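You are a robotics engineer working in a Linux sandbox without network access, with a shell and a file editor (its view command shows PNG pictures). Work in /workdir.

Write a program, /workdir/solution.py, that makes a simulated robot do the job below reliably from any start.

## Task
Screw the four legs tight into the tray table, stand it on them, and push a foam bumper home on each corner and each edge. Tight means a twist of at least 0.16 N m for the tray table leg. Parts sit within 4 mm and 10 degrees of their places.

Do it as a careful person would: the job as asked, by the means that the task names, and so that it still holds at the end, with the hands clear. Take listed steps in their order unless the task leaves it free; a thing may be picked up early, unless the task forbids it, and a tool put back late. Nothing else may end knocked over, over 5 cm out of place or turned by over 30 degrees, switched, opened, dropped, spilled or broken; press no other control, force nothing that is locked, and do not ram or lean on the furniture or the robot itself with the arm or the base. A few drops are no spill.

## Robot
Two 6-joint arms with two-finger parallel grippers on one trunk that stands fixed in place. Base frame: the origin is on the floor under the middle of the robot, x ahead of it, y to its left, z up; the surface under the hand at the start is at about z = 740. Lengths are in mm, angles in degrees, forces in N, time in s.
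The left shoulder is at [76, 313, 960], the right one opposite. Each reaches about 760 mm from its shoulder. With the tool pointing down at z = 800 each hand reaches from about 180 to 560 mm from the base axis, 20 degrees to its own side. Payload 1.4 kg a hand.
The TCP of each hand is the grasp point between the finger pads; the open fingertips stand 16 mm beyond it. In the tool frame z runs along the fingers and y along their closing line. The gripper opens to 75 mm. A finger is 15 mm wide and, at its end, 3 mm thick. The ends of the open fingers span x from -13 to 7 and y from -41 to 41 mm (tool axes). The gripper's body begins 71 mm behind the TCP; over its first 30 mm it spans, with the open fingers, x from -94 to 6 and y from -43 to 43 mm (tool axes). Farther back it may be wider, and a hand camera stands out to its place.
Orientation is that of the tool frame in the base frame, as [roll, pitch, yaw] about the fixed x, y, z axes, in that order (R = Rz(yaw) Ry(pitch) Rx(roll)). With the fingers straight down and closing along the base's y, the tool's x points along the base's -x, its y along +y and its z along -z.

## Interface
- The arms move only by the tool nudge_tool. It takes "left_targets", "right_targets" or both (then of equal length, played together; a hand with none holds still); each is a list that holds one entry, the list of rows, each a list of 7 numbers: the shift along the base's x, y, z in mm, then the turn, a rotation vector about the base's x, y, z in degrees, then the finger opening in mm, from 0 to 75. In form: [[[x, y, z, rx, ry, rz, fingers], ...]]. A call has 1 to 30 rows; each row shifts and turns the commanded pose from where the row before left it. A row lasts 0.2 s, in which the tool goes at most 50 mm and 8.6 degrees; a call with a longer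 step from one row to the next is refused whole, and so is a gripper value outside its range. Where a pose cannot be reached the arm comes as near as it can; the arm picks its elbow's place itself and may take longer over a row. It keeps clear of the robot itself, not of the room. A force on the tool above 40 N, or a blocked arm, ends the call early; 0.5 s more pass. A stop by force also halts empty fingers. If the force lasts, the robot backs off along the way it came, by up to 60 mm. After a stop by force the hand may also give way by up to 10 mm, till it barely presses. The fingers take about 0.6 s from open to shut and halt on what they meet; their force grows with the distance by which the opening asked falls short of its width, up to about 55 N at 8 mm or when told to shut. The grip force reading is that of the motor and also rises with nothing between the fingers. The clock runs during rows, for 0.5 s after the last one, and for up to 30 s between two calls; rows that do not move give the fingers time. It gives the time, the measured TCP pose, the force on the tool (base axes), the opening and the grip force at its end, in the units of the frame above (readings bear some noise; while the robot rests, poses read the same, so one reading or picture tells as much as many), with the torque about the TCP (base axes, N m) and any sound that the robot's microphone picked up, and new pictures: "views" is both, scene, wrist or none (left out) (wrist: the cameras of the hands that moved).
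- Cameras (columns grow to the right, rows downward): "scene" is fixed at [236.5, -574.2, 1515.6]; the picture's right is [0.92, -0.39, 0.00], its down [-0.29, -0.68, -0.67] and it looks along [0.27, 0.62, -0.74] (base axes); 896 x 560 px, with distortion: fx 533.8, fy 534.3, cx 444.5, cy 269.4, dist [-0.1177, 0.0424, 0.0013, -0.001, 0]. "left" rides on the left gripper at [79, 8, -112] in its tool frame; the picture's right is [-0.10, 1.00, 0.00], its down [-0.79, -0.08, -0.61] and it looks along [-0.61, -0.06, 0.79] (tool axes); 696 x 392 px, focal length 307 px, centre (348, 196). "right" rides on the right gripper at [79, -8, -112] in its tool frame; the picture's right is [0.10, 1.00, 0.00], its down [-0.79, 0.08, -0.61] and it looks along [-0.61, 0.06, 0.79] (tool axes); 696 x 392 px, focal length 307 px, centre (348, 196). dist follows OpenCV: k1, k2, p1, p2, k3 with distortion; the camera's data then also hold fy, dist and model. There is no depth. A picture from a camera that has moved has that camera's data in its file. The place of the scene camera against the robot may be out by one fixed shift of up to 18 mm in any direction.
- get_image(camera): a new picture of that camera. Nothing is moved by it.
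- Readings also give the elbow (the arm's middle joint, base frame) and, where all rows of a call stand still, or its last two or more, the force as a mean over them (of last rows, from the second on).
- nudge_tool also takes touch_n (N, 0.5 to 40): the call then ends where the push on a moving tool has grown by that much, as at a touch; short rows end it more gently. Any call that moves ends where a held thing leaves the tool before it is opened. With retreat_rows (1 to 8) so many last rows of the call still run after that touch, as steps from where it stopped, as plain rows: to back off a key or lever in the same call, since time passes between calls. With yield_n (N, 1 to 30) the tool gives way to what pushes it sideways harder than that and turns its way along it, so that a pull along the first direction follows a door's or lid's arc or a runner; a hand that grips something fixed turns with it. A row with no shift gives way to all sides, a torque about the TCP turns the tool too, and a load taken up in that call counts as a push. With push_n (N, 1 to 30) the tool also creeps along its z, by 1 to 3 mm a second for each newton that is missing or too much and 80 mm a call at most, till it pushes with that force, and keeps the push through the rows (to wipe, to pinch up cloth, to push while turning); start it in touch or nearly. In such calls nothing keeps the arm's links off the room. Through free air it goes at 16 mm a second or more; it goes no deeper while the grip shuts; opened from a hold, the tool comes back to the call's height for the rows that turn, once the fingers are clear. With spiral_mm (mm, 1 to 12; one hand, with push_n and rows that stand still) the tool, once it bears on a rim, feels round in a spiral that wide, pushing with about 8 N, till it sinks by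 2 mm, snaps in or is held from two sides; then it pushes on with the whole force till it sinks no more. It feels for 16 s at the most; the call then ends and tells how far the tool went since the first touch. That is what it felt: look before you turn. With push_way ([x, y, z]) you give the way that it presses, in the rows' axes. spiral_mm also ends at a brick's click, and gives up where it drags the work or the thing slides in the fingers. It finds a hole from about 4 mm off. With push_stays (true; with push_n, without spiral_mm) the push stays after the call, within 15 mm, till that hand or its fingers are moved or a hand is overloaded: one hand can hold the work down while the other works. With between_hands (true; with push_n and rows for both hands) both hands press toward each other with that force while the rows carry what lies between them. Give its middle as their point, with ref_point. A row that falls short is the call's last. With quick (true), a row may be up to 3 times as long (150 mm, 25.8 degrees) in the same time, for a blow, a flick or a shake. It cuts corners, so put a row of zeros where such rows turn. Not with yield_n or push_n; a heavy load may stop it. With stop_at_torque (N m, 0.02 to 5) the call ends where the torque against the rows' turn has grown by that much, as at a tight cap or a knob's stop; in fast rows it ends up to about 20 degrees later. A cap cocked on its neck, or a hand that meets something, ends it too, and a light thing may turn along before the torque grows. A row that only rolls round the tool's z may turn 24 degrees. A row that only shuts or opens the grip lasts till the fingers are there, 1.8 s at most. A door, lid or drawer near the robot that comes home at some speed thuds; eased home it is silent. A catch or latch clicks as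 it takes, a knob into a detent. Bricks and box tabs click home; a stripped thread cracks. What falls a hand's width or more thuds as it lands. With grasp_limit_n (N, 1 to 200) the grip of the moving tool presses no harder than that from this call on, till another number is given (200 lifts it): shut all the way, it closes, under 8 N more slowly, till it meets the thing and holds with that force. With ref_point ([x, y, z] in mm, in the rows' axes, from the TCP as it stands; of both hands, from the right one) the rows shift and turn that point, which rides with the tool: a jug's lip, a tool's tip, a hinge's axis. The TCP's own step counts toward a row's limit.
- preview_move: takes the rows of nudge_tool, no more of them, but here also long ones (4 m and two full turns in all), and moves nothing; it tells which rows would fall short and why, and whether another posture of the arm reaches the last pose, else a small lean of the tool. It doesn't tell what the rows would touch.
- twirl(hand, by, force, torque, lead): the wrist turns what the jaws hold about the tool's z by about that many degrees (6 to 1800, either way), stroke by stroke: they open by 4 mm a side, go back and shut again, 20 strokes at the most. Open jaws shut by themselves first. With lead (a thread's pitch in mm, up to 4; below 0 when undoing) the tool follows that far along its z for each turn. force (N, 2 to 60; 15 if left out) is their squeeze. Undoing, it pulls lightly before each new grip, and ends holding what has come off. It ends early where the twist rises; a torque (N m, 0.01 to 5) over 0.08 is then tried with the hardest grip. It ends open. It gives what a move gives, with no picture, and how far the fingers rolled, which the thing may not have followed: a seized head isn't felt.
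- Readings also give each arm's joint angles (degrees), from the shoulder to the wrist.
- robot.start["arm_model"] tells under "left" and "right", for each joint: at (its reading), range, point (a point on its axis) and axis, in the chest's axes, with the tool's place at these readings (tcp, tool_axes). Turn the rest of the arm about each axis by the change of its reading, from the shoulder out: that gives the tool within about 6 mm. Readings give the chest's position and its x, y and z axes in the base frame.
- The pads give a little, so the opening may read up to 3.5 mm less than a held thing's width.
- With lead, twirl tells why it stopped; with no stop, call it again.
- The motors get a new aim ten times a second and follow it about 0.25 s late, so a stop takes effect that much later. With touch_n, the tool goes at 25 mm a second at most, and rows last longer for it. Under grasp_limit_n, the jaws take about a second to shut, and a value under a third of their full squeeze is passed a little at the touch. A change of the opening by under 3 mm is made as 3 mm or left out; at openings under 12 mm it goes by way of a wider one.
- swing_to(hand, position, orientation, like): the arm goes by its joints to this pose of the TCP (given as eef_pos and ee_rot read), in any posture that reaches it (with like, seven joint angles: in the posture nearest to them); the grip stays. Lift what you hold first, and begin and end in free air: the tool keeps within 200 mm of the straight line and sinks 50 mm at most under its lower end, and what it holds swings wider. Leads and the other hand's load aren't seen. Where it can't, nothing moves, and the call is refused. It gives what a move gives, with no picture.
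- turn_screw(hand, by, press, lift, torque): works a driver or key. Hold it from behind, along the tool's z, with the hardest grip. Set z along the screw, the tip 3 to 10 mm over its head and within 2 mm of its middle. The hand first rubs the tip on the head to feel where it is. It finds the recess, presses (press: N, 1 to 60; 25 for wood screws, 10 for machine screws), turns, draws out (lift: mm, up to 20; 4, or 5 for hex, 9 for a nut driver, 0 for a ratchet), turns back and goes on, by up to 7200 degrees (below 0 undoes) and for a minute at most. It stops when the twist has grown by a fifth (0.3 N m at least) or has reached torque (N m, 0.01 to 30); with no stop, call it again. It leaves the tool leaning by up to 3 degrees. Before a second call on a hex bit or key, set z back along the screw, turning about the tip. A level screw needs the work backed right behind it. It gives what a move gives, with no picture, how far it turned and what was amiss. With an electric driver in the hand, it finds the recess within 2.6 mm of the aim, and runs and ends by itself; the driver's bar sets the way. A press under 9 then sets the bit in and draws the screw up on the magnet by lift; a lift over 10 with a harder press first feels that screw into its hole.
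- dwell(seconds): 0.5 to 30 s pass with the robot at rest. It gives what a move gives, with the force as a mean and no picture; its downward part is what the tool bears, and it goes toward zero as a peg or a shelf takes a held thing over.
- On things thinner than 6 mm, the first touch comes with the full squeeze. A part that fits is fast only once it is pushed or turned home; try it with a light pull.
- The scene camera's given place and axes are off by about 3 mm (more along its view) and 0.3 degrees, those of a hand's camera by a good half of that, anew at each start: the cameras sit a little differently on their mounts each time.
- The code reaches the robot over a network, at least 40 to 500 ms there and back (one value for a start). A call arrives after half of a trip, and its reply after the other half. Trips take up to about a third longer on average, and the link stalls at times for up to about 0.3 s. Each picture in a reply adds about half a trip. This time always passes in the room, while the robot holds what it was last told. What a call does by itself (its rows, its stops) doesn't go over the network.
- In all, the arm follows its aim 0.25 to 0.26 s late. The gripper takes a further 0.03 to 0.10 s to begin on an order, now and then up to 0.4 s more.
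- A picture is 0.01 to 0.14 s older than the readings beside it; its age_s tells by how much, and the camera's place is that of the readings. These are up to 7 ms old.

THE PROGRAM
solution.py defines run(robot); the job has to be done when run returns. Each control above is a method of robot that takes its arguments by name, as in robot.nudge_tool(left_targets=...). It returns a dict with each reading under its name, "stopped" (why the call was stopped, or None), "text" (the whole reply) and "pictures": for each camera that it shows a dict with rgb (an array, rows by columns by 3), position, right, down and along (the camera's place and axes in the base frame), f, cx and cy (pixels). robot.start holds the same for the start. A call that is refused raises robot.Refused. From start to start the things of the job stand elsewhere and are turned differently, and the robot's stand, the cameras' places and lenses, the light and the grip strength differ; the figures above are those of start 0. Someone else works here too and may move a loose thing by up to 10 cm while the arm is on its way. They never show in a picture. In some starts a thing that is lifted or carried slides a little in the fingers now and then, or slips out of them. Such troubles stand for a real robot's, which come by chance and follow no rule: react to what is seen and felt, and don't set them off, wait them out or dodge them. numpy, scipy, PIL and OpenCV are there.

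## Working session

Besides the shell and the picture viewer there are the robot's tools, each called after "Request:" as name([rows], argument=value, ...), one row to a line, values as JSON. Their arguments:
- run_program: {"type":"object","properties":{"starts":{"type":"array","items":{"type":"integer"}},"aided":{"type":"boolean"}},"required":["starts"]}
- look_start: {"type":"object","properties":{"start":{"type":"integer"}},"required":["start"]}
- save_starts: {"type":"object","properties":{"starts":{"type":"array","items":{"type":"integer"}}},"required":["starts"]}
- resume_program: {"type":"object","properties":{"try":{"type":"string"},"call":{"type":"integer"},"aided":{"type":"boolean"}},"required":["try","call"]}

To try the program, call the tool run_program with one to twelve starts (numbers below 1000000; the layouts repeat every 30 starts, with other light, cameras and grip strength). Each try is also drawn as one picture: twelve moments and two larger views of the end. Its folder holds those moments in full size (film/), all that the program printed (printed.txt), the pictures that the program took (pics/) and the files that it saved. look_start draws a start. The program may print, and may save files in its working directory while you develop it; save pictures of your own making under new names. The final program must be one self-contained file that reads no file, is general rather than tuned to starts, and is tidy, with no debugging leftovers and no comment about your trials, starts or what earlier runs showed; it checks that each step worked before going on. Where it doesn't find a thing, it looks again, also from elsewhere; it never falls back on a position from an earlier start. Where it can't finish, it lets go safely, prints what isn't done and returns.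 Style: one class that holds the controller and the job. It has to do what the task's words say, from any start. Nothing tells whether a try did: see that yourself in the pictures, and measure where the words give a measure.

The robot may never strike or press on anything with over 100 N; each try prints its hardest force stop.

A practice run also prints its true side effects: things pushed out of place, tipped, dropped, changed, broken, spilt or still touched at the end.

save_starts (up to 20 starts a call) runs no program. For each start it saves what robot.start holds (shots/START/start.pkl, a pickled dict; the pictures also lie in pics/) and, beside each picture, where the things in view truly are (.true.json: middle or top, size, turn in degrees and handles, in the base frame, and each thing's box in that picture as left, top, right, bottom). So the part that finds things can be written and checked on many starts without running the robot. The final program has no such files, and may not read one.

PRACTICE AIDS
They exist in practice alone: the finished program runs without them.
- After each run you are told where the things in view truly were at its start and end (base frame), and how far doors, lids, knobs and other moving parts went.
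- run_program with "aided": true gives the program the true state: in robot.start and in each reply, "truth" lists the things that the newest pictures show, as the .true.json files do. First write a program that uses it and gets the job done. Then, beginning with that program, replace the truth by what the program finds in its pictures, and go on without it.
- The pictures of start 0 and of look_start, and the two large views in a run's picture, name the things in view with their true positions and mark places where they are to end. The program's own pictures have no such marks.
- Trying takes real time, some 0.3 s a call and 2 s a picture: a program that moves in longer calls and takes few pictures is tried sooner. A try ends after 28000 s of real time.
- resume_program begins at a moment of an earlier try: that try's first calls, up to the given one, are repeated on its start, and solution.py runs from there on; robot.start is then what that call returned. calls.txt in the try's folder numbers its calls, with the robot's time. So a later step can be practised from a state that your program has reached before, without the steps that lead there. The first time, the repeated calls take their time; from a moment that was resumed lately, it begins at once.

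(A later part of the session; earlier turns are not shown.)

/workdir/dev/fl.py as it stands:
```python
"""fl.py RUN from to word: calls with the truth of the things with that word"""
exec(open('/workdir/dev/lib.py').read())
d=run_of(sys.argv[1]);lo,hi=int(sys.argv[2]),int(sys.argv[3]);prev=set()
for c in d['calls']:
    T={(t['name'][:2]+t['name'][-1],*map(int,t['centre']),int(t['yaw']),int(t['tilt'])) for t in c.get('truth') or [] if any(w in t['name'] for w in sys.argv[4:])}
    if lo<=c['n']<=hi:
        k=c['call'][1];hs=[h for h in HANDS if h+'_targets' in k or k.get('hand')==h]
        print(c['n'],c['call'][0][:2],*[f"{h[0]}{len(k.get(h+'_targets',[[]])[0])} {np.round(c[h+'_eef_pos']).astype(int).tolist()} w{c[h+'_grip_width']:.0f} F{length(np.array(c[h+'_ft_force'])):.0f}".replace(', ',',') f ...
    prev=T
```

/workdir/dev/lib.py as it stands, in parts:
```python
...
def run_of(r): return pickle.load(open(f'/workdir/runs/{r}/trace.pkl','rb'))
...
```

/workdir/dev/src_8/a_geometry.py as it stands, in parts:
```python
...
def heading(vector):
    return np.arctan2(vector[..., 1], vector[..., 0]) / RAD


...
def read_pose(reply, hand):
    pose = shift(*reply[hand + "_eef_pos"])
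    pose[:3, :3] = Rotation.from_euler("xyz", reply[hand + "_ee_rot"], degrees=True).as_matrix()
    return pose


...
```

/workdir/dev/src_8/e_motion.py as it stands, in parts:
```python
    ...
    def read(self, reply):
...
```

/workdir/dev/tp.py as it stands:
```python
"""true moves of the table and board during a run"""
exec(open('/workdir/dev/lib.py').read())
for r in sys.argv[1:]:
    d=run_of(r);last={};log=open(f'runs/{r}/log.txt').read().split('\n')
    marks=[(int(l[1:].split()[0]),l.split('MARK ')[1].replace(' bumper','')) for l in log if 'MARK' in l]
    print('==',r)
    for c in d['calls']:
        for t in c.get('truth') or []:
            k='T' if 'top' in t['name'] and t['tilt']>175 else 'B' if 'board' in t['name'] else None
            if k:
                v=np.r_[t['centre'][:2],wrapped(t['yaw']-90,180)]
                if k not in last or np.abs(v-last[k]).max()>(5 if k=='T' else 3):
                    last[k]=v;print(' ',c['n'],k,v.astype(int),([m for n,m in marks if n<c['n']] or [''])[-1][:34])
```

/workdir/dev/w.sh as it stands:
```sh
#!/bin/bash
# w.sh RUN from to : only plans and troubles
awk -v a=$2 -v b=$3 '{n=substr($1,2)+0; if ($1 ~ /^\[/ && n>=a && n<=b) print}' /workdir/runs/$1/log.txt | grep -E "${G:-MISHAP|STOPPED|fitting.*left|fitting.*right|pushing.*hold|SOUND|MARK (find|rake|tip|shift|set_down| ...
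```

```bash
cd /workdir; cat dev/harness.py | head -150
```

```text
# ---- development harness
import pickle as _pickle, time as _time, traceback as _tb, signal as _signal, base64 as _b64, zlib as _zlib
np.set_printoptions(precision=1, suppress=True, linewidth=200)
_LOG = open('log.txt', 'w')
def L(*a):
    print(f'[{_REC.n} {_REC.t:.0f}]', *a, file=_LOG, flush=True)
class _Rec:
    def __init__(s, robot, n=0):
        s.r = robot; s.n = n; s.t = 0; s.Refused = robot.Refused; s.start = robot.start; s.calls = []; s.truth = None; s.t0 = _time.time()
    def __getattr__(s, name):
        def call(**k):
            if s.n > MAX_CALLS or _time.time() - s.t0 > MAX_WALL: raise SystemExit('too long')
            try: d = getattr(s.r, name)(**k)
            except s.Refused as e:
                L('REFUSED', name, e); raise
            s.n += 1; s.t = d.get('time', s.t)
            if d.get('pictures'): s.truth = d.get('truth')
            e = {a: b for a, b in d.items() if a != 'pictures'}; e['n'] = s.n; e['call'] = (name, k)
            e['pictures'] = {c: {a: b for a, b in p.items() if a != 'rgb'} for c, p in d.get('pictures', {}).items()}
            s.calls.append(e)
            if d.get('stopped'): L('STOPPED', d['stopped'])
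            for line in d.get('text', '').split('\n'):
                if any(w in line.lower() for w in ('sound', 'heard', 'click', 'thud', 'crack')): L('SOUND', line)
            return d
        return call
def _state(a):
    return dict(cov=a.cov, arms={h: dict(vars(x)) for h, x in a.arms.items()}, things={n: dict(vars(x)) for n, x in a.things.items()},
                extra={k: v for k, v in vars(a).items() if k not in ('cov', 'arms', 'things', 'robot', 'views', 'reply', 'trace', 'marks')})
def _load(a, st):
    a.cov = st['cov']; a.arms = {h: SimpleNamespace(**x) for h, x in st['arms'].items()}
    for x in a.arms.values():
        if not hasattr(x, 'rows'): vars(x).update(rows=0, lessons=0, bias=np.zeros(6), friction=IDLE_FRICTION.copy())
    a.things = {n: SimpleNamespace(**x) for n, x in st['things'].items()}; [vars(t).setdefault('is_clear', True) for t in a.things.values()]; a.done = set(); a.pushes, a.firmness, a.searches, a.moves, a.heard = (Counter() for _ in range(5)); a.worked, a.doubted, a.least_left = None, [], np.inf; vars(a).update(st['extra'])
def _short(n): return n[0] + n[1] + n[-1]
_NAMES = {'tray': 'tray table top', 'leg': 'tray table leg', 'corner bumper': 'corner bumper', 'long bumper': 'long edge bumper', 'short bumper': 'short edge bumper'}
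def _centre(kind, M):
    return carry(M, np.array([{'tray': (0, 0, 8), 'leg': (0, 0, 0), 'corner bumper': (12.9, 12.9, 0)}.get(kind, (0, 4, 0))], float))[0]
class Dev(Assembler):
    def __init__(s, robot):
        super().__init__(robot); s.trace = []; s.marks = {}
    def errs(s, names=None):
        out = {}
        if not _REC.truth: return out
        for n in names or s.things:
            k = s.things[n].kind; T = [t for t in _REC.truth if t['name'] == _NAMES.get(k)]
            if T:
                B = [t for t in _REC.truth if 'board' in t['name']]; c = _centre(k, s.place(n))
                if B: b = s.place('board'); c = carry(inverse(b), c[None])[0] + [*B[0]['centre'][:2], 746]
                t = min(T, key=lambda t: length(c - t['centre'])); out[_short(n)] = (c - t['centre'], t['yaw'], t['tilt'])
        return out
    def watch_rim(s, *a):
        s.quiet = True
        try: return super().watch_rim(*a)
        finally: s.quiet = False
    def absorb(s, view):
        H = s.place(view.hand); sup = super().absorb(view); d = difference(s.place(view.hand), H)
        if not getattr(s, 'quiet', 0): L('  look', view.hand, 'innov', round(length(d[:3]), 1), round(length(d[3:]), 2), ' '.join(f'{_short(n)}:{x.pixels:.0f}/{x.share:.2f}/{x.worst:.2f}' + '!' * s.things[n].lost for n, x in sup.items() if x.pixels > 30 and (x.worst < .6 or s.things[n].parent in HANDS)),
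          *[f'{k}{e}' for k, e in s.errs([n for n in sup if s.things[n].parent in HANDS] or ['board']).items()])
        st = _state(s); st.pop('cov'); s.trace.append((_REC.n, view.hand, _pickle.dumps(st)))
        return sup
    def search(s, name, views, *a, **k):
        r = super().search(name, views, *a, **k)
        L('  search', name, r, *([s.place(name)[:3, 3], s.place(name)[:3, 2].round(1), heading(s.place(name)[:3, 0]).round(0)] if r else [])); return r
    def note(s, name, score, ev, sup):
        L('    cand', name, round(float(score), 2), round(ev), s.place(name)[:3, 3], s.place(name)[:3, 2], s.place(name)[:3, 1], ' '.join(f'{x.pixels:.0f}/{x.share:.2f}' for x in sup))
    def settle(s, hand, *a, **k):
        n = _REC.n; r = super().settle(hand, *a, **k); L('  settle', hand, round(r, 2), 'calls', _REC.n - n); return r
    def grip(s, hand, opening, **k):
        r = super().grip(hand, opening, **k); L('  grip', hand, round(opening, 1), '->', r, s.reply[hand + '_finger_force']); return r
    def plan_move(s, name, *a, **k):
        r = super().plan_move(name, *a, **k)
        L('  plan', name, *([r.hand, round(r.cost, 1), 'slant', round(np.arccos(-r.grasp[2, 2]) / RAD), 'at', r.grasp[:3, 3], 'to', r.target[:3, 3], r.target[:3, 2]] if r else [None])); return r
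    def twist_felt(s, hand):
        r = super().twist_felt(hand); L('  twist', r, 'lag', s.arms[hand].lag, s.truth_near(s.place(hand)[:3, 3])); return r
    def bore(s, name, index):
        r = super().bore(name, index); L('  bore', r, s.truth_near(s.place(name)[:3, 3])); return r
    def truth_near(s, p, word='leg'):
        T = [t for t in getattr(s, 'reply', {}).get('truth') or [] if isinstance(t, dict) and word in t['name']]
        return min([(t['centre'], t['yaw'], t['tilt']) for t in T], key=lambda t: length(p - t[0])) if T else ''
    def true_lying(s, name, index):
        kind = s.things[name].kind; b = s.truth_near(s.place(name)[:3, 3], _NAMES[kind]); t = s.truth_near(s.place(name)[:3, 3], 'top')
        if not b or not t: return b
        T = s.place('tray'); T = shift(*t[0][:2], 884) @ spin(2, heading(T[:3, 0]) + wrapped(t[1] - heading(T[:3, 0]), 180)) @ spin(0, 180); S = T @ SEATS[kind][index]
        yaw = wrapped(b[1] - heading(S[:3, 0]) - 45 * (kind == 'corner bumper'), 90 if kind == 'corner bumper' else 180)
        return 'true', carry(inverse(S), np.array([b[0]]))[0] - _centre(kind, spin(2, yaw)), round(yaw), b[2], t[0][:2], t[1]
    def attempt(s, action):
        def logged():
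            try: action()
            except (RuntimeError, s.robot.Refused) as e:
                L('MISHAP', e, [f.name for f in _tb.extract_tb(e.__traceback__) if f.name not in ('method', 'logged')][-5:]); raise
        logged.__name__ = action.__name__
        return super().attempt(logged)
    def mark(s, tag):
        L('MARK', tag); s.marks[_REC.n] = _pickle.dumps(_state(s))
    def show(s, tag, hand):
        d = s.reply; arm = s.arms[hand]
        L(tag, hand, 'p', s.place(hand)[:3, 3], 'q', arm.joints, 'lag', arm.lag, 'F', d[hand + '_ft_force'], d[hand + '_ft_torque'], 'w', arm.width)
def _traced(name):
    def method(s, *a, **k):
        s.mark(name + ' ' + ' '.join(str(x) for x in a if isinstance(x, (str, int)))); t = _time.process_time()
        try: return getattr(Assembler, name)(s, *a, **k)
        except RuntimeError as e:
            L('FAILED', name, e); raise
    setattr(Dev, name, method)
for _n in ('find','stand_up','set_on_stud','screw_in','tighten','shift_tray','drag','pick_up','set_down','turn_over','tip_onto_edge','tip_onto_feet','rake','fit_bumper','push_home','check_slot','let_go'):
    if hasattr(Assembler, _n): _traced(_n)
MAX_CALLS, MAX_WALL, RESUME = 1600, 6000, None
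def run(robot):
    global _REC
    def stop(*a): raise SystemExit('watchdog')
    try: _signal.signal(_signal.SIGVTALRM, stop); _signal.setitimer(_signal.ITIMER_VIRTUAL, 2400, 5)
    except Exception: pass
    _REC = _Rec(robot, RESUME[0] if RESUME else 0)
    if RESUME:
        a = Dev.__new__(Dev); a.robot = _REC; a.views = []; a.trace = []; a.marks = {}; _load(a, _pickle.loads(_zlib.decompress(_b64.b64decode(RESUME[1]))))
    else: a = Dev(_REC)
    try: main(a)
    except BaseException:
        L(_tb.format_exc()); print(_tb.format_exc()[-700:])
    a.mark('end')
    _pickle.dump(dict(calls=_REC.calls, trace=a.trace, marks=a.marks, start={k: v for k, v in robot.start.items()}), open('trace.pkl', 'wb'))
    print('calls', _REC.n, 'time', _REC.t, 'cpu', round(_time.process_time()), 'wall', round(_time.time() - _REC.t0))
def _pf(s, names, index):
    r = Assembler.plan_fitting(s, names, index); seat = s.seat_frame(s.things[names[0]].kind, index)
    L('  fitting', index, seat[:2, 3], *([r.name, r.hand, round(r.cost, 1), 'at', r.entry.grasp[:3, 3], r.entry.grasp[:3, 2], 'q', s.joints_for(r.hand, seat @ r.entry.poses[-1] @ r.entry.grasp).round(), 'hold', (s.place('tray') @ r.hold)[:3, 3].round()] if r else [None])); return r
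Dev.plan_fitting = _pf
def _pp(s, name, index, pose, *a, **k):
    r = Assembler.plan_push(s, name, index, pose, *a, **k)
    if len(a) < 2 or not r: L('  pushing', name, index, *([r.hand, round(r.cost, 1), 'at', r.touch[:3, 3], r.touch[:3, 2], 'slant', round(r.slant, 2), 'q', s.joints_for(r.hand, s.seat_frame(s.things[name].kind, index) @ r.touch).round(), 'hold', (s.place('tray') @ r.hold)[:3, 3].round()] if r else [None]))
    return r
Dev.plan_push = _pp
```

```bash
cd /workdir; export OMP_NUM_THREADS=1; sed -n 84,97p runs/066_start49/log.txt | cut -c1-200; python3 dev/fl.py 066_start49 50 58 leg; echo; sed -n 108,120p runs/066_start42/log.txt | cut -c1-200;  python3 dev/fl.py 066_start42 70 80 leg; echo;  sed -n 100,107p runs/066_start56/log.txt | cut -c1-200; python3 dev/fl.py 066_start56 61 78 leg
```

```text
[38 134]   look left innov 1.1 0.15 
[40 138]   grip left 0 -> 28.5 51.0
[41 140] MARK set_down left
[44 150]   look left innov 1.4 0.46 le2:337/0.99/0.98 le2(array([-0.9, -1.9,  4.7]), -155.0, 2)
[46 155] MARK set_on_stud right leg 2 3
[46 155] MARK pick_up right leg 2 29
[50 170]   look right innov 0.9 0.13 
[52 174]   grip right 0 -> 28.2 51.1
[55 179]   look right innov 0.1 0.13 le2:170/0.38/0.31 le2(array([ -0.7, -17.5,  31.6]), -136.0, 13)
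[56 182]   bore [ -2.7 -28.8  25.8] ([416.0, -219.0, 823.0], -139.0, 26)
[57 185]   bore [  4.4 -16.9  20.1] ([423.0, -203.0, 821.0], -140.0, 33)
[58 188]   bore [ 1.6 -1.7 14.7] ([420.0, -187.0, 819.0], -142.0, 38)
[59 191]   bore [-0.   1.2 11.7] ([418.0, -182.0, 818.0], -142.0, 40)
[60 193]   bore [-1.8 -9.1  7. ] ([417.0, -186.0, 816.0], -144.0, 44)
50 nu r1 [451,-134,912] w54 F5 V
51 nu r7 [451,-133,865] w54 F1 
52 nu r1 [451,-133,865] w28 F6  (trg,453,-130,823,-155,0)
53 nu r6 [452,-132,898] w28 F2  (trg,452,-126,824,-142,3)
54 nu r9 [416,-227,897] w28 F2  (trg,418,-205,825,-136,13)
55 nu r1 [416,-227,897] w28 F3 V
56 nu r8 [410,-247,890] w28 F11  (trg,416,-219,823,-139,26) (trg,664,-19,761,19,91)
57 nu r12 [416,-238,885] w28 F7  (trg,423,-203,821,-140,33)
58 nu r11 [413,-227,880] w28 F4  (trg,420,-187,819,-142,38)

[60 180]   plan leg 2 left 4.6 slant 61 at [ -0.1   3.7 -14. ] to [445.1 -16.7 823.9] [0. 0. 1.]
[60 180] MARK pick_up left leg 2 30
[63 190]   look left innov 1.3 0.4 bod:223/0.49/0.51
[65 193]   grip left 0 -> 30.0 52.8
[66 195] MARK set_down left
[69 202]   look left innov 1.9 0.35 bod:325/0.02/0.04 le2:256/1.00/1.00 le2(array([0. , 0.8, 0.6]), 163.0, 1)
[71 206] MARK set_on_stud right leg 2 1
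[71 206] MARK pick_up right leg 2 29
[74 217]   look right innov 1.3 0.19 
[76 220]   grip right 0 -> 28.1 52.2
[78 226] STOPPED stopped in row 16 (right hand): the held thing left the tool; the commanded pose is now the measured one
[80 227] SOUND heard: thud, thud
[80 227] FAILED set_on_stud a move was stopped: stopped in row 16 (right hand): the held thing left the tool; the commanded pose is now the measured one
70 nu l7 [434,-38,834] w30 F4  (trg,447,-25,823,163,1)
71 nu l5 [397,-20,854] w45 F2  (trg,447,-26,823,163,0)
72 nu l24 [230,421,1053] w45 F2 
73 nu r17 [444,-26,908] w54 F4 
74 nu r1 [444,-26,908] w54 F4 V
75 nu r7 [446,-25,862] w54 F2 
76 nu r1 [446,-25,862] w28 F5  (trg,446,-26,823,163,0)
77 nu r6 [446,-28,892] w28 F2  (trg,445,-27,852,163,1)
78 nu r19 [382,-33,933] w0 F3  (trg,329,-107,768,-22,97)
79 sw l0 [230,422,1053] w45 F0  (trg,177,-69,481,76,131)
80 sw r0 [382,-34,932] w0 F1  (trg,296,-68,24,-128,83)

[61 176] MARK set_on_stud right leg 4 0
[61 176] MARK pick_up right leg 4 29
[64 185]   look right innov 0.8 0.17 
[66 188]   grip right 0 -> 28.2 50.5
[69 197]   look right innov 0.9 0.07 le4:210/0.88/0.77 le4(array([ 0.5, -1.7,  2.3]), -109.0, 1)
[70 200]   bore [ 1.   1.3 15.9] ([359.0, -65.0, 839.0], -109.0, 0)
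[71 202] STOPPED stopped in row 7 (right hand): the held thing left the tool; the commanded pose is now the measured one
[72 203] SOUND heard: thud
61 nu l5 [433,-79,841] w46 F3 
62 nu l16 [231,419,1054] w46 F1 
63 nu r15 [440,-132,897] w54 F4 
64 nu r1 [440,-132,897] w54 F4 V
65 nu r7 [443,-130,853] w54 F2 
66 nu r1 [443,-130,853] w28 F5 
67 nu r6 [442,-130,886] w28 F3  (trg,442,-128,843,129,1)
68 nu r28 [361,-70,900] w28 F0  (trg,359,-66,860,-109,1)
69 nu r1 [361,-70,900] w28 F0 V
70 nu r8 [361,-68,879] w28 F7  (trg,359,-65,839,-109,0)
71 nu r11 [363,-67,890] w0 F1  (trg,291,-150,762,-180,91)
72 sw l0 [231,420,1056] w46 F1  (trg,115,-179,61,-173,91)
73 sw r0 [364,-68,889] w0 F0  (trg,114,-180,61,-174,91)
74 sw l0 [231,419,1056] w46 F1 
75 sw r0 [364,-68,889] w0 F1 
76 nu r9 [268,-222,927] w0 F2 
77 nu r1 [268,-222,927] w0 F1 V
78 nu r15 [231,-421,1052] w0 F2 
```

```bash
cd /workdir; export OMP_NUM_THREADS=1; grep -nE "^(TOP_GRIP|LEG_HALF|LEG_OPENING|GRASP_OPENING|STUDS|THREAD|FOAM)" src/*.py; cat > dev/slips.py <<'E'
"""all events in which a held thing left the tool"""
exec(open('/workdir/dev/lib.py').read())
import glob,os
for r in sorted(glob.glob('/workdir/runs/0[3-6]*')):
    if not os.path.exists(r+'/log.txt'): continue
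    log=open(r+'/log.txt').read().split('\n')
    ev=[l for l in log if 'STOPPED' in l and 'left the tool' in l]
    if not ev: continue
    try: d=run_of(os.path.basename(r))
    except Exception as e: continue
    C={c['n']:c for c in d['calls']}
    for l in ev:
        n=int(l[1:].split()[0]); marks=[m.split('MARK ')[1] for m in log if 'MARK' in m and int(m[1:].split()[0])<n]
        if not any(w in marks[-1] for w in ('leg','set_down','tip')) : continue
        h='left' if '(left hand' in l else 'right'
        if n not in C: continue
        p=np.array(C[n][h+'_eef_pos'])
        def near(c,p):
            T=[t for t in c.get('truth') or [] if 'leg' in t['name']]
            return [(list(map(int,t['centre'])),int(t['tilt'])) for t in T if (list(map(int,t['centre'])),int(t['tilt'])) not in before]
        before=[]; before=near(C.get(n-1,{}),p)
        print(os.path.basename(r),n,marks[-2:],h,p.astype(int),'w',C[n][h+'_grip_width'],near(C[n],p),near(C.get(n+2,{}),p))
E
python3 dev/slips.py 2>&1 | sed 's/ bumper//g' | cut -c1-230
```

```text
src/a_geometry.py:210:STUDS = np.array([[117, 67, 7.0], [-117, 67, 7], [-117, -67, 7], [117, -67, 7]])
src/a_geometry.py:212:FOAM_BACK, FOAM_LIP, FOAM_WIDTH, FOAM_HALF, FOAM_OPENING = 11.0, 19.0, 30.0, 16.0, 46.0
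src/a_geometry.py:213:LEG_OPENING, GRASP_OPENING, TOP_GRIP, TRAY_FRICTION, THREAD = 54.0, 45.0, 25.0, 3.5, 4 * 360
053_start12 145 ['pick_up left leg 2 30', 'set_down left'] left [467 152 804] w 0.0 [([461, 138, 774], 91)] [([460, 137, 774], 91)]
053_start12 171 ['stand_up leg 2 right', 'pick_up left leg 2 30'] left [483 119 817] w 0.0 [([462, 160, 774], 91)] [([463, 161, 774], 91)]
053_start2 122 ['stand_up leg 2 left', 'pick_up left leg 2 30'] left [356 388 803] w 0.0 [([347, 383, 761], 96)] [([347, 383, 761], 96)]
053_start3 277 ['screw_in left leg 2', 'tip_onto_edge '] right [ 479 -168  912] w 0.0 [([316, -165, 835], 13), ([459, 61, 870], 13), ([446, -173, 865], 13)] [([316, -165, 835], 13), ([459, 61, 869], 13), ([446, -172, 865], 13)]
054_start12 231 ['pick_up left leg 3 30', 'set_down left'] left [590 288 837] w 0.0 [([602, 269, 762], 91)] [([602, 269, 762], 91)]
054_start16 278 ['pick_up left leg 3 30', 'set_down left'] left [414 199 817] w 0.0 [([417, 100, 762], 91)] [([417, 100, 762], 91)]
054_start16 312 ['stand_up leg 3 left', 'pick_up left leg 3 30'] left [392  90 820] w 0.0 [([409, 100, 762], 91)] [([409, 100, 762], 91)]
054_start3 23 ['stand_up leg 4 right', 'pick_up left leg 4 30'] left [589 174 798] w 0.0 [([622, 159, 762], 91), ([662, 226, 756], 91)] [([622, 159, 762], 91), ([662, 226, 756], 91)]
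054_start3 242 ['pick_up left leg 3 30', 'set_down left'] left [472 307 836] w 0.0 [([485, 315, 761], 92)] [([485, 315, 761], 92)]
054_start8 99 ['pick_up left leg 4 30', 'set_down left'] left [376  93 879] w 0.0 [([402, 70, 774], 91)] [([402, 70, 774], 91)]
054_start8 118 ['stand_up leg 4 left', 'pick_up left leg 4 30'] left [389  83 807] w 0.0 [([384, 61, 774], 91)] [([380, 55, 774], 91)]
054_start8 270 ['pick_up left leg 1 30', 'set_down left'] left [465 397 819] w 0.0 [([481, 399, 762], 91)] [([481, 399, 762], 91)]
054_start9 177 ['stand_up leg 3 right', 'pick_up left leg 3 30'] left [615 154 804] w 0.0 [([700, 129, 756], 91), ([711, 45, 756], 91)] [([700, 129, 756], 91), ([711, 45, 756], 91)]
054_start9 307 ['pick_up left leg 3 30', 'set_down left'] left [505 334 954] w 0.0 [([501, 209, 762], 91)] [([501, 209, 762], 91)]
056_start12 202 ['set_on_stud left leg 4 0', 'pick_up left leg 4 29'] left [413  -3 889] w 0.0 [([339, -13, 774], 91)] [([339, -13, 774], 91)]
056_start12 286 ['stand_up leg 3 left', 'pick_up left leg 3 30'] left [680 169 820] w 0.0 [([714, 121, 756], 91)] [([714, 121, 756], 91)]
063_start11 130 ['stand_up leg 2 right', 'pick_up left leg 2 30'] left [469 272 795] w 0.0 [([464, 258, 762], 91)] [([464, 258, 762], 91)]
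063_start16 147 ['pick_up left leg 1 30', 'set_down left'] left [284 -51 885] w 0.0 [([232, -122, 777], 105)] [([259, -46, 48], 58)]
063_start21 173 ['stand_up leg 1 left', 'pick_up left leg 1 30'] left [382 399 797] w 0.0 [([390, 380, 761], 92)] [([390, 380, 761], 92)]
063_start21 316 ['tip_onto_edge ', 'tip_onto_feet '] left [ 396  -64 1085] w 0.0 [([288, 77, 905], 104), ([270, -157, 905], 104), ([303, -159, 776], 104), ([321, 74, 776], 104)] [([288, 77, 905], 104), ([270, -157, 905], 104), ([3
063_start23 159 ['pick_up left leg 3 30', 'set_down left'] left [550 211 925] w 0.0 [([593, 190, 756], 91)] [([593, 190, 756], 91)]
063_start23 174 ['stand_up leg 1 right', 'pick_up left leg 1 30'] left [403 372 797] w 0.0 [([410, 360, 761], 91)] [([411, 360, 761], 91)]
064_start30 117 ['set_on_stud left leg 3 2', 'pick_up left leg 3 29'] left [395 173 897] w 0.0 [([289, 179, 762], 100)] [([169, 363, 22], 85)]
064_start34 230 ['pick_up left leg 1 30', 'set_down left'] left [384 -31 932] w 0.0 [([319, -79, 788], 77)] [([285, -75, 772], 101)]
064_start37 193 ['pick_up left leg 1 30', 'set_down left'] left [356 -64 938] w 0.0 [([337, -96, 774], 91)] [([337, -96, 774], 91)]
064_start37 263 ['screw_in left leg 1', 'tip_onto_edge '] right [ 441 -161  917] w 0.0 [([289, -163, 835], 14), ([296, 71, 841], 14), ([418, -168, 868], 14), ([426, 66, 874], 14)] [([289, -163, 835], 14), ([296, 71, 841], 14), ([4
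064_start39 170 ['set_on_stud left leg 2 2', 'pick_up left leg 2 29'] left [392  67 898] w 0.0 [([471, 124, 770], 99)] [([438, 176, 762], 91)]
064_start49 326 ['screw_in left leg 3', 'tip_onto_edge '] left [465  51 927] w 0.0 [([393, -214, 840], 14), ([325, 9, 828], 14), ([450, 48, 860], 14), ([517, -175, 872], 14)] [([388, -217, 840], 13), ([321, 7, 827], 13), ([446, 46
066_start42 78 ['set_on_stud right leg 2 1', 'pick_up right leg 2 29'] right [381 -32 932] w 0.0 [([329, -107, 768], 97)] [([296, -68, 24], 83)]
066_start52 145 ['pick_up left leg 2 30', 'set_down left'] left [365 -72 937] w 0.0 [([432, -62, 773], 91), ([468, 377, 762], 91)] [([432, -62, 773], 91), ([468, 377, 762], 91)]
066_start52 323 ['tip_onto_edge ', 'tip_onto_feet '] right [ 382   38 1059] w 0.0 [([293, -113, 776], 104), ([290, 121, 776], 104), ([256, 120, 905], 104), ([259, -114, 905], 104)] [([293, -113, 776], 104), ([290, 121, 776], 104),
066_start56 71 ['set_on_stud right leg 4 0', 'pick_up right leg 4 29'] right [362 -67 889] w 0.0 [([291, -150, 762], 91)] [([114, -180, 61], 91)]
066_start58 232 ['stand_up leg 1 left', 'pick_up left leg 1 30'] left [493 438 801] w 0.0 [([501, 444, 761], 91)] [([501, 444, 761], 91)]
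```

```bash
cd /workdir; export OMP_NUM_THREADS=1; sed -n 195,262p src/a_geometry.py; cat > dev/bx.py <<'E'
exec(open('/workdir/dev/lib.py').read())
for r,n in [('056_start12',202),('063_start16',147),('064_start30',117),('064_start39',170),('066_start42',78),('066_start56',71),('066_start49',55),('064_start34',230),('064_start37',193),('066_start52',145)]:
    d=run_of(r);C={c['n']:c for c in d['calls']}
    B=[t for c in d['calls'] if c['n']<=n for t in c.get('truth') or [] if 'board' in t['name']][-1]
    T=[t for c in d['calls'] if c['n']<=n for t in c.get('truth') or [] if 'top' in t['name']][-1]
    h='left' if 'left_targets' in C[n]['call'][1] else 'right'
    print(r,'board',B['centre'][:2],'tray',T['centre'][:2],T['yaw'],h,np.round(C[n][h+'_eef_pos']),'x axis',heading(read_pose(C[n],h)[:3,0]).round(), 't',[round(C[k]['time'],1) for k in range(n-3,n+3)])
E
python3 dev/bx.py; grep -h "bore" runs/06[346]*/log.txt | wc -l;  grep -h "MARK set_on_stud" runs/06[346]*/log.txt | wc -l; grep -h "MARK stand_up" runs/06[346]*/log.txt | wc -l; ls -d runs/06[346]* | wc -l
```

```text
    return [float(angle) for angle in (sign * joints[0], joints[1], 0, joints[2], joints[3],
                                       sign * joints[4] + 90, sign * joints[5])]


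def pointing_down(yaw, lean=0.0, side=0.0):
    """Fingers down with the camera behind them as seen along yaw, leaned by two angles."""
    return spin(2, yaw) @ spin(1, 180 - np.asarray(lean, float)) @ spin(0, side)


# --------------------------------------------------------------------------------------- things

DESK, BOARD_TOP = 740.0, 746.0
PLAIN, BLUE, FOAM, WOOD, LEG_WOOD, DARK, HIDDEN = range(7)
EDGE_BIAS = np.array([0, 1.0, 0.3, -0.15, 0.2, 0.2, 0])
BOARD_HALF, TRAY_HALF = np.array([175.0, 420.0]), np.array([165.0, 115.0, 6.0])
STUDS = np.array([[117, 67, 7.0], [-117, 67, 7], [-117, -67, 7], [117, -67, 7]])
LEG_RADIUS, FOOT_RADIUS, LEG_HALF, STUD_LENGTH, PLATE_RADIUS = 16.0, 14.0, 65.0, 15.0, 20.7
FOAM_BACK, FOAM_LIP, FOAM_WIDTH, FOAM_HALF, FOAM_OPENING = 11.0, 19.0, 30.0, 16.0, 46.0
LEG_OPENING, GRASP_OPENING, TOP_GRIP, TRAY_FRICTION, THREAD = 54.0, 45.0, 25.0, 3.5, 4 * 360
TABLE_WEIGHT, TABLE_CENTRE, ON_EDGE, PIVOT_FRICTION = 8.0, np.array([[0, 0, 23.0]]), 104.5, 160.0
TABLE_HEIGHT = BOARD_TOP + 137.3
TABLE_SECTION = np.array([[0, side * y, z] for side in (-1, 1) for y, z in ((115, -6), (115, 6), (81, 137.0))])


def block(xs, ys, zs):
    return np.stack(grid(xs, ys, zs), -1)


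def drum(radii, zs, middle=(0, 0)):
    angles = np.arange(32) * np.pi / 16
    (angle, z), radius = grid(angles, zs), grid(angles, radii)[1]
    return np.stack([middle[0] + radius * np.cos(angle), middle[1] + radius * np.sin(angle), z], -1)


def convex(corners, colour):
    """A convex piece: its planes, and points on its edges with the normals on both sides."""
    hull = ConvexHull(corners)
    samples = []
    for face, neighbours in enumerate(hull.neighbors):
        for k, other in enumerate(neighbours):
            normals = hull.equations[[face, other], :3]
            if other > face and normals[0] @ normals[1] < 0.9999:
                a, b = corners[np.delete(hull.simplices[face], k)]
                count = max(1, round(length(b - a) / 4))
                samples += [[a + (b - a) * (i + 0.5) / count, (b - a) / count, *normals,
                             unit(normals.sum(0))] for i in range(count)]
    middle = corners.mean(0)
    return SimpleNamespace(planes=np.unique(hull.equations.round(4), axis=0), colour=colour,
                           samples=np.array(samples), middle=middle,
                           radius=length(corners - middle).max())


def plate_rim(centre):
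    """The circle where the tray's wood ends at a stud's plate."""
    angle = np.arange(32) * np.pi / 16
    radial = np.stack([np.cos(angle), np.sin(angle), 0 * angle], -1)
    samples = np.stack([centre - Z / 2 + PLATE_RADIUS * radial, np.cross(Z, radial) * 4,
                        0 * radial + Z, 0 * radial, -radial], 1)
    return SimpleNamespace(planes=None, colour=WOOD, samples=samples)


def foam_pieces(end, is_corner=False):
    """Two lips and a back along x; the slot's floor lies at y = 0 and it opens to +y."""
    def line(y, z):
        if not is_corner:
            return [(-end, y, z), (end, y, z)]
        if y >= 0:
            return [(y, y, z), (end, y, z)]
056_start12 board [461.0, 110.0] tray [351.0, 130.0] -90.0 left [414.  -4. 890.] x axis -147.0 t [586.8, 589.9, 592.7, 594.9, 595.7, 596.5]
063_start16 board [360.0, -90.0] tray [359.0, -93.0] -90.0 left [284. -52. 885.] x axis -144.0 t [416.8, 418.6, 422.3, 426.3, 427.1, 427.9]
064_start30 board [460.0, 60.0] tray [458.0, 58.0] -91.0 left [396. 174. 897.] x axis -132.0 t [342.0, 342.9, 345.3, 347.3, 348.1, 349.0]
064_start39 board [460.0, -40.0] tray [438.0, -53.0] 81.0 left [392.  68. 899.] x axis -141.0 t [492.2, 493.7, 495.6, 499.7, 500.5, 501.3]
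066_start42 board [461.0, 110.0] tray [461.0, 110.0] -90.0 right [382. -33. 933.] x axis -173.0 t [219.0, 220.2, 222.0, 225.8, 226.6, 227.3]
066_start56 board [460.0, 10.0] tray [461.0, 20.0] -169.0 right [363. -67. 890.] x axis -71.0 t [196.6, 197.4, 199.9, 202.0, 202.8, 203.6]
066_start49 board [510.0, -90.0] tray [484.0, -111.0] 88.0 right [ 416. -227.  897.] x axis -100.0 t [173.7, 175.7, 178.4, 179.4, 182.2, 185.3]
064_start34 board [410.0, 110.0] tray [346.0, 97.0] -91.0 left [384. -32. 932.] x axis 123.0 t [690.8, 691.8, 697.1, 702.0, 702.9, 703.8]
064_start37 board [410.0, -40.0] tray [346.0, -53.0] 90.0 left [356. -65. 939.] x axis -170.0 t [586.8, 588.3, 590.1, 592.9, 593.8, 594.6]
066_start52 board [360.0, 10.0] tray [359.0, 14.0] -90.0 left [365. -72. 938.] x axis 43.0 t [425.4, 427.4, 432.4, 436.9, 437.7, 438.4]
787
140
220
36
```

```bash
cd /workdir; export OMP_NUM_THREADS=1; python3 dev/tp.py 066_start46 066_start55; W=170 dev/w.sh 066_start46 330 900 | head -50; echo; W=170 G="MISHAP|plan |fitting|MARK (pick|set_down|end|tip)" dev/w.sh 066_start55 330 470 | head -40
```

```text
== 066_start46
  1 B [360 -90   0] 
  343 T [372 -84  -1] tip_onto_feet 
  369 T [366 -86  -1] push_home corner 2
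  369 B [354 -92   1] push_home corner 2
  416 T [373 -95  -4] push_home corner 1
  529 T [360 -89 -10] push_home long 1
  586 T [ 418 -198  -61] push_home long 2
  591 T [ 326 -187  -23] pick_up right short 2 12
== 066_start55
  1 B [460 160   0] 
  273 T [391 162  10] tip_onto_feet 
  330 T [408 156   4] push_home corner 4
[335 995] MARK tip_onto_feet 
[347 1027] fitting 3 [489.9 83.2] corner 2 left 3.0 q [-26. 32. 82. 48. -3. -24.] hold [361. -71. 903.]
[365 1074] pushing corner 2 3 left 2.0 slant 0.0 q [-20. 45. 63. 62. 7. -64.] hold [363. -72. 905.]
[369 1087] SOUND heard: snap
[372 1093] fitting 0 [252.4 86.9] corner 1 left 3.0 q [-62. 14. 108. 52. 3. 29.] hold [368. -72. 906.]
[378 1108] MISHAP the left hand missed the corner 1 ['next_step', 'next_bumper_step', 'fit_bumper', 'pick_up', 'clasp']
[380 1110] fitting 0 [252.5 86.9] corner 1 left 3.1 q [-62. 14. 108. 52. 3. 29.] hold [ 385. -110. 906.]
[399 1162] pushing corner 1 0 left 2.3 slant 0.0 q [-51. -10. 133. 30. 1. -5.] hold [ 387. -113. 906.]
[405 1179] pushing corner 1 0 left 1.7 slant 0.0 q [-51. -28. 154. 4. -0. -4.] hold [ 382. -112. 907.]
[412 1196] pushing corner 1 0 left 1.9 slant 0.0 q [-50. -15. 140. 22. 1. -4.] hold [ 380. -111. 907.]
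[416 1209] SOUND heard: snap
[424 1228] MARK set_down left
[429 1245] fitting 2 [ 478.2 -260. ] corner 3 right 2.6 q [ 2. 22. 96. 46. 2. 6.] hold [ 374. -105. 902.]
[449 1296] pushing corner 3 2 right 1.9 slant 0.0 q [ 0. 36. 76. 62. 2. 50.] hold [ 375. -103. 905.]
[453 1310] SOUND heard: snap
[461 1328] MARK set_down left
[465 1344] MISHAP the arm didn't follow ['next_bumper_step', 'set_down', 'travel', 'follow', 'drive']
[468 1348] MARK set_down left
[477 1379] MARK set_down left
[480 1390] fitting 1 [ 248. -245.2] corner 4 right 3.0 q [ 6. -4. 127. 49. 2. 9.] hold [ 365. -106. 905.]
[499 1443] pushing corner 4 1 right 2.9 slant 0.0 q [-17. -32. 149. 50. -38. -61.] hold [ 368. -106. 906.]
[503 1458] SOUND heard: snap
[506 1463] fitting 1 [486.9 -98.2] long 1 right 3.3 q [ 25. 43. 62. 56. -10. -46.] hold [371. -49. 903.]
[525 1520] pushing long 1 1 right 2.4 slant 0.0 q [15. 39. 73. 50. -4. 19.] hold [370. -51. 905.]
[531 1539] pushing long 1 1 right 2.3 slant 0.0 q [ 19. 47. 60. 58. -13. 25.] hold [402. -44. 904.]
[539 1564] SOUND heard: snap
[547 1584] MARK set_down right
[559 1623] fitting 0 [248.2 -63.2] long 2 left 2.7 q [-67. 23. 96. 43. 8. 18.] hold [ 313. -188. 904.]
[578 1677] pushing long 2 0 left 2.0 slant 0.0 q [-74. 23. 100. 31. -19. -59.] hold [ 302. -184. 904.]
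[586 1701] SOUND heard: snap
[589 1707] fitting 0 [ 339.2 -247.4] short 2 right 2.5 q [ -0. 13. 110. 50. 1. 28.] hold [351. -43. 905.]
[590 1711] STOPPED stopped in row 9 (right hand): the force on the tool passed its limit at 46 N; the commanded pose is now the measured one
[592 1713] MISHAP stopped in row 9 (right hand): the force on the tool passed its limit at 46 N; the commanded pose is now the measured one ['pick_up', 'reach', 'travel',
[594 1715] fitting 0 [ 339.2 -247.4] short 2 right 2.5 q [ -0. 13. 110. 50. 1. 28.] hold [347. -37. 905.]
[595 1718] STOPPED stopped in row 5 (right hand): the force on the tool passed its limit at 76 N; the commanded pose is now the measured one
[597 1720] MISHAP stopped in row 5 (right hand): the force on the tool passed its limit at 76 N; the commanded pose is now the measured one ['pick_up', 'reach', 'travel',
[599 1722] fitting 0 [ 339.2 -247.4] short 2 right 2.5 q [ -0. 13. 110. 50. 1. 28.] hold [351. -29. 905.]
[600 1724] STOPPED stopped in row 5 (right hand): the force on the tool passed its limit at 44 N; the commanded pose is now the measured one
[602 1726] MISHAP stopped in row 5 (right hand): the force on the tool passed its limit at 44 N; the commanded pose is now the measured one ['pick_up', 'reach', 'travel',
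[604 1728] fitting 0 [ 339.2 -247.4] short 2 right 2.5 q [ -0. 13. 110. 50. 1. 28.] hold [359. -36. 903.]
[605 1731] STOPPED stopped in row 5 (right hand): the force on the tool passed its limit at 47 N; the commanded pose is now the measured one
[607 1733] MISHAP stopped in row 5 (right hand): the force on the tool passed its limit at 47 N; the commanded pose is now the measured one ['pick_up', 'reach', 'travel',
[609 1735] fitting 0 [ 339.2 -247.4] short 2 right 2.5 q [ -0. 13. 110. 50. 1. 28.] hold [357. -43. 905.]
[610 1738] STOPPED stopped in row 5 (right hand): the force on the tool passed its limit at 48 N; the commanded pose is now the measured one
[612 1740] MISHAP stopped in row 5 (right hand): the force on the tool passed its limit at 48 N; the commanded pose is now the measured one ['pick_up', 'reach', 'travel',
[614 1742] fitting 0 [ 339.2 -247.4] short 2 right 2.5 q [ -0. 13. 110. 50. 1. 28.] hold [353. -38. 904.]
[615 1745] STOPPED stopped in row 5 (right hand): the force on the tool passed its limit at 45 N; the commanded pose is now the measured one
[617 1747] MISHAP stopped in row 5 (right hand): the force on the tool passed its limit at 45 N; the commanded pose is now the measured one ['pick_up', 'reach', 'travel',
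[619 1749] fitting 0 [ 339.2 -247.4] short 2 right 2.5 q [ -0. 13. 110. 50. 1. 28.] hold [371. -16. 904.]
[620 1752] STOPPED stopped in row 5 (right hand): the force on the tool passed its limit at 47 N; the commanded pose is now the measured one

[333 1050] fitting 2 [526. -1.5] None
[333 1050] fitting 1 [296.4 -15.3] None
[333 1050] plan corner 1 left 8.8 slant 22 at [39.2 4. 5.3] to [364.4 236.5 905.3] [ 0. -0. 1.]
[333 1050] MARK pick_up left corner 1 10
[339 1069] MARK set_down left
[342 1078] fitting 2 [526.1 -1.6] None
[342 1078] fitting 1 [296.5 -15.3] None
[342 1078] plan corner 1 left 8.4 slant 7 at [ 4. 37.8 6.3] to [439.9 129.4 904.9] [ 0. -0. 1.]
[342 1078] MARK pick_up left corner 1 10
[347 1105] MARK set_down left
[351 1117] fitting 2 [525.3 -2.2] None
[351 1117] fitting 1 [295.7 -15.6] None
[351 1117] plan corner 1 left 8.2 slant 7 at [ 4. 37.8 6.3] to [443.1 127.6 904.7] [-0. -0. 1.]
[351 1117] MARK pick_up left corner 1 10
[356 1141] MARK set_down left
[359 1147] fitting 2 [528.1 -4.3] None
[359 1147] fitting 1 [298.4 -17.7] None
[359 1147] plan corner 1 left 9.1 slant 7 at [ 4. 37.8 6.3] to [421.1 117.2 905.2] [ 0. -0. 1.]
[359 1147] MARK pick_up left corner 1 10
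[364 1171] MARK set_down left
[368 1180] fitting 2 [528. -4.4] None
[368 1180] fitting 1 [298.4 -18. ] None
[368 1180] plan corner 1 left 9.1 slant 7 at [ 4. 37.8 6.3] to [435.1 180.1 905.1] [ 0. -0. 1.]
[368 1180] MARK pick_up left corner 1 10
[373 1202] MARK set_down left
[376 1209] fitting 2 [527.9 -4.7] None
[376 1209] fitting 1 [298.3 -18.3] None
[376 1209] plan corner 1 left 9.2 slant 7 at [ 4. 37.8 6.3] to [434.7 51.6 904.7] [ 0. -0. 1.]
[376 1209] MARK pick_up left corner 1 10
[381 1233] MARK set_down left
[384 1240] fitting 2 [527.8 -4.7] None
[384 1240] fitting 1 [298.2 -18.1] corner 1 right 3.3 q [ 48. 13. 111. 32. 20. 39.] hold [388. 111. 902.]
[384 1240] MARK pick_up right corner 1 12
[410 1311] fitting 2 [526.1 -3.7] None
[410 1311] plan corner 2 left 9.2 slant 30 at [ 4. 40.9 6.7] to [456.4 147.1 905.1] [0. 0. 1.]
[410 1311] MARK pick_up left corner 2 10
[415 1327] MARK set_down left
[419 1339] fitting 2 [526.7 -2.7] None
[419 1339] plan corner 2 left 8.6 slant 7 at [ 4. 37.8 6.3] to [437.1 41.7 905.1] [0. 0. 1.]
[419 1339] MARK pick_up left corner 2 10
```

```bash
cd /workdir; export OMP_NUM_THREADS=1; awk '{n=substr($1,2)+0; if (n>=578 && n<=590) print}' runs/066_start46/log.txt | sed 's/array//g; s/  */ /g' | cut -c1-230; python3 dev/fl.py 066_start46 579 592 top; cat src/d_estimate.py | sed -n '/def absorb/,/def search/p' | head -120
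```

```text
[578 1677] MARK push_home long bumper 2
[578 1677] pushing long bumper 2 0 left 2.0 at [ 43.2 -24.5 -5.2] [ 0.1 0.5 -0.9] slant 0.0 q [-74. 23. 100. 31. -19. -59.] hold [ 302. -184. 904.]
[584 1691] rim [(1, 1806), (1, 1810), (1, 1732)] [ 2.2 -33.5 0.5 1. -0.2 15.7] ('true', ([ 2. , -29.4, -1. ]), 15, 91, [359.0, -89.0], -99.0)
[585 1695] settle left 0.37 calls 0
[586 1701] SOUND heard: snap
[586 1701] pushed [ 2.4 -1.8 -0. 22.7 -3.9 -2.3] left p [214.2 -99.7 868. ] q [-74.6 24. 100.8 30.9 -19.3 -58.2] lag [-0.3 -0.1 0.3 0.9 0.9 -0.1] F [0.9, -1.0, -0.5] [-0.02, -0.04, -0.01] w 0.0
[588 1704] look left innov 1.1 0.28 bod:86/0.11/0.12 try:106/0.00/0.05 lo1:170/0.13/0.16 lo2:629/0.06/0.06 sh2:279/0.81/0.59 co1:69/0.00/0.09 co2:174/0.00/0.04 co4:233/0.02/0.06 le1:327/0.00/0.02 le2:65/0.00/0.14 le3:100/0.00/0.10
[589 1707] fitting 1 [394.5 77.9] None
[589 1707] fitting 0 [ 339.2 -247.4] short bumper 2 right 2.5 at [33. 4. 5.6] [-0. 0. -1.] q [ -0. 13. 110. 50. 1. 28.] hold [351. -43. 905.]
[589 1707] MARK fit_bumper 
[589 1707] MARK pick_up right short bumper 2 12
[590 1711] STOPPED stopped in row 9 (right hand): the force on the tool passed its limit at 46 N (the readings are from after the stop); the commanded pose is now the measured one
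579 nu r6 [326,-218,935] w0 F4 
580 nu r6 [302,-211,937] w0 F3 
581 nu r10 [304,-191,905] w0 F12 
582 sw l0 [205,-66,944] w36 F0 
583 nu l18 [176,-127,924] w0 F1 
584 nu l1 [176,-127,924] w0 F1 V
585 nu l6 [165,-128,889] w0 F1 
586 nu l28 [196,-121,880] w0 F1 r28 [261,-196,901] w0 F9  (trp,418,-198,876,-151,180)
587 nu l5 [187,-117,905] w0 F1 
588 nu l1 [187,-117,905] w0 F1 V
589 nu r7 [269,-223,935] w0 F1 
590 nu r12 [302,-375,910] w46 F8  (trp,314,-216,904,-115,166)
591 sw l0 [186,-114,904] w0 F1  (trp,326,-187,876,-113,180)
592 sw r0 [304,-359,917] w46 F4  (trp,326,-187,876,-114,180)
    def absorb(self, view):
        """Brings the estimate up to date with a new view, allowing for things that have moved."""
        self.views = [earlier for earlier in self.views[-9:] if earlier is not view] + [view]
        names = [name for name in ["board"] + PARTS if self.is_known(name)]
        before = self.snapshot()
        support = self.fit(view, names)
        if self.is_refuted("board", support):
            self.restore(before)
            for name in names:
                self.things[name].lost = self.things[name].parent is None
            return {}
        settled = ["board", *self.done, *self.riders(OTHER[view.hand])]
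        doubtful = [name for name, found in support.items()
                    if name not in settled and found.pixels > 40 and found.worst < 0.45]
        doubtful += ["tray"] * self.is_refuted("tray", support)
        failed = []
        for _ in range(2 if doubtful else 0):
            self.restore(before)
            for name in set(doubtful) - set(failed):
                free = self.things[name].seat is None
                self.loosen(name, (7, 7, 2, 2, 2, 5) if free else (2, 2, 2, 1, 1, 1))
            second = self.fit(view, [name for name in names if name not in failed])
            support.update(second)
            if failed:
                break
            failed = [name for name in doubtful if name not in second or second[name].worst < 0.55]
            if not failed:
                break
        for name in set(doubtful) - set(failed):
            if self.things[name].parent is None:
                self.touches_ground(name)
        for name in failed:
            is_free = self.things[name].parent is None and all(arm.held != name for arm in self.arms.values())
            self.things[name].lost = is_free and self.is_refuted(name, support)
        return support

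    def merit(self, support, names):
        """By how many pixels the outlines of these things are more borne out than not."""
        return sum(found.pixels * (2 * found.share - 1) for name, found in support.items() if name in names)

    def is_refuted(self, name, support):
        """Whether a view speaks against a thing, with the bumpers on it, being where it is believed."""
        found = [support[part] for part in [name] + self.riders(name)
                 if part in support and (part == name or part in BUMPERS)]
        pixels = sum(part.pixels for part in found)
        least, share = {"board": (350, 0.1), "tray": (250, 0.4)}.get(name, (80, 0.5))
        return bool(pixels > least and sum(part.pixels * part.share for part in found) < share * pixels)
```

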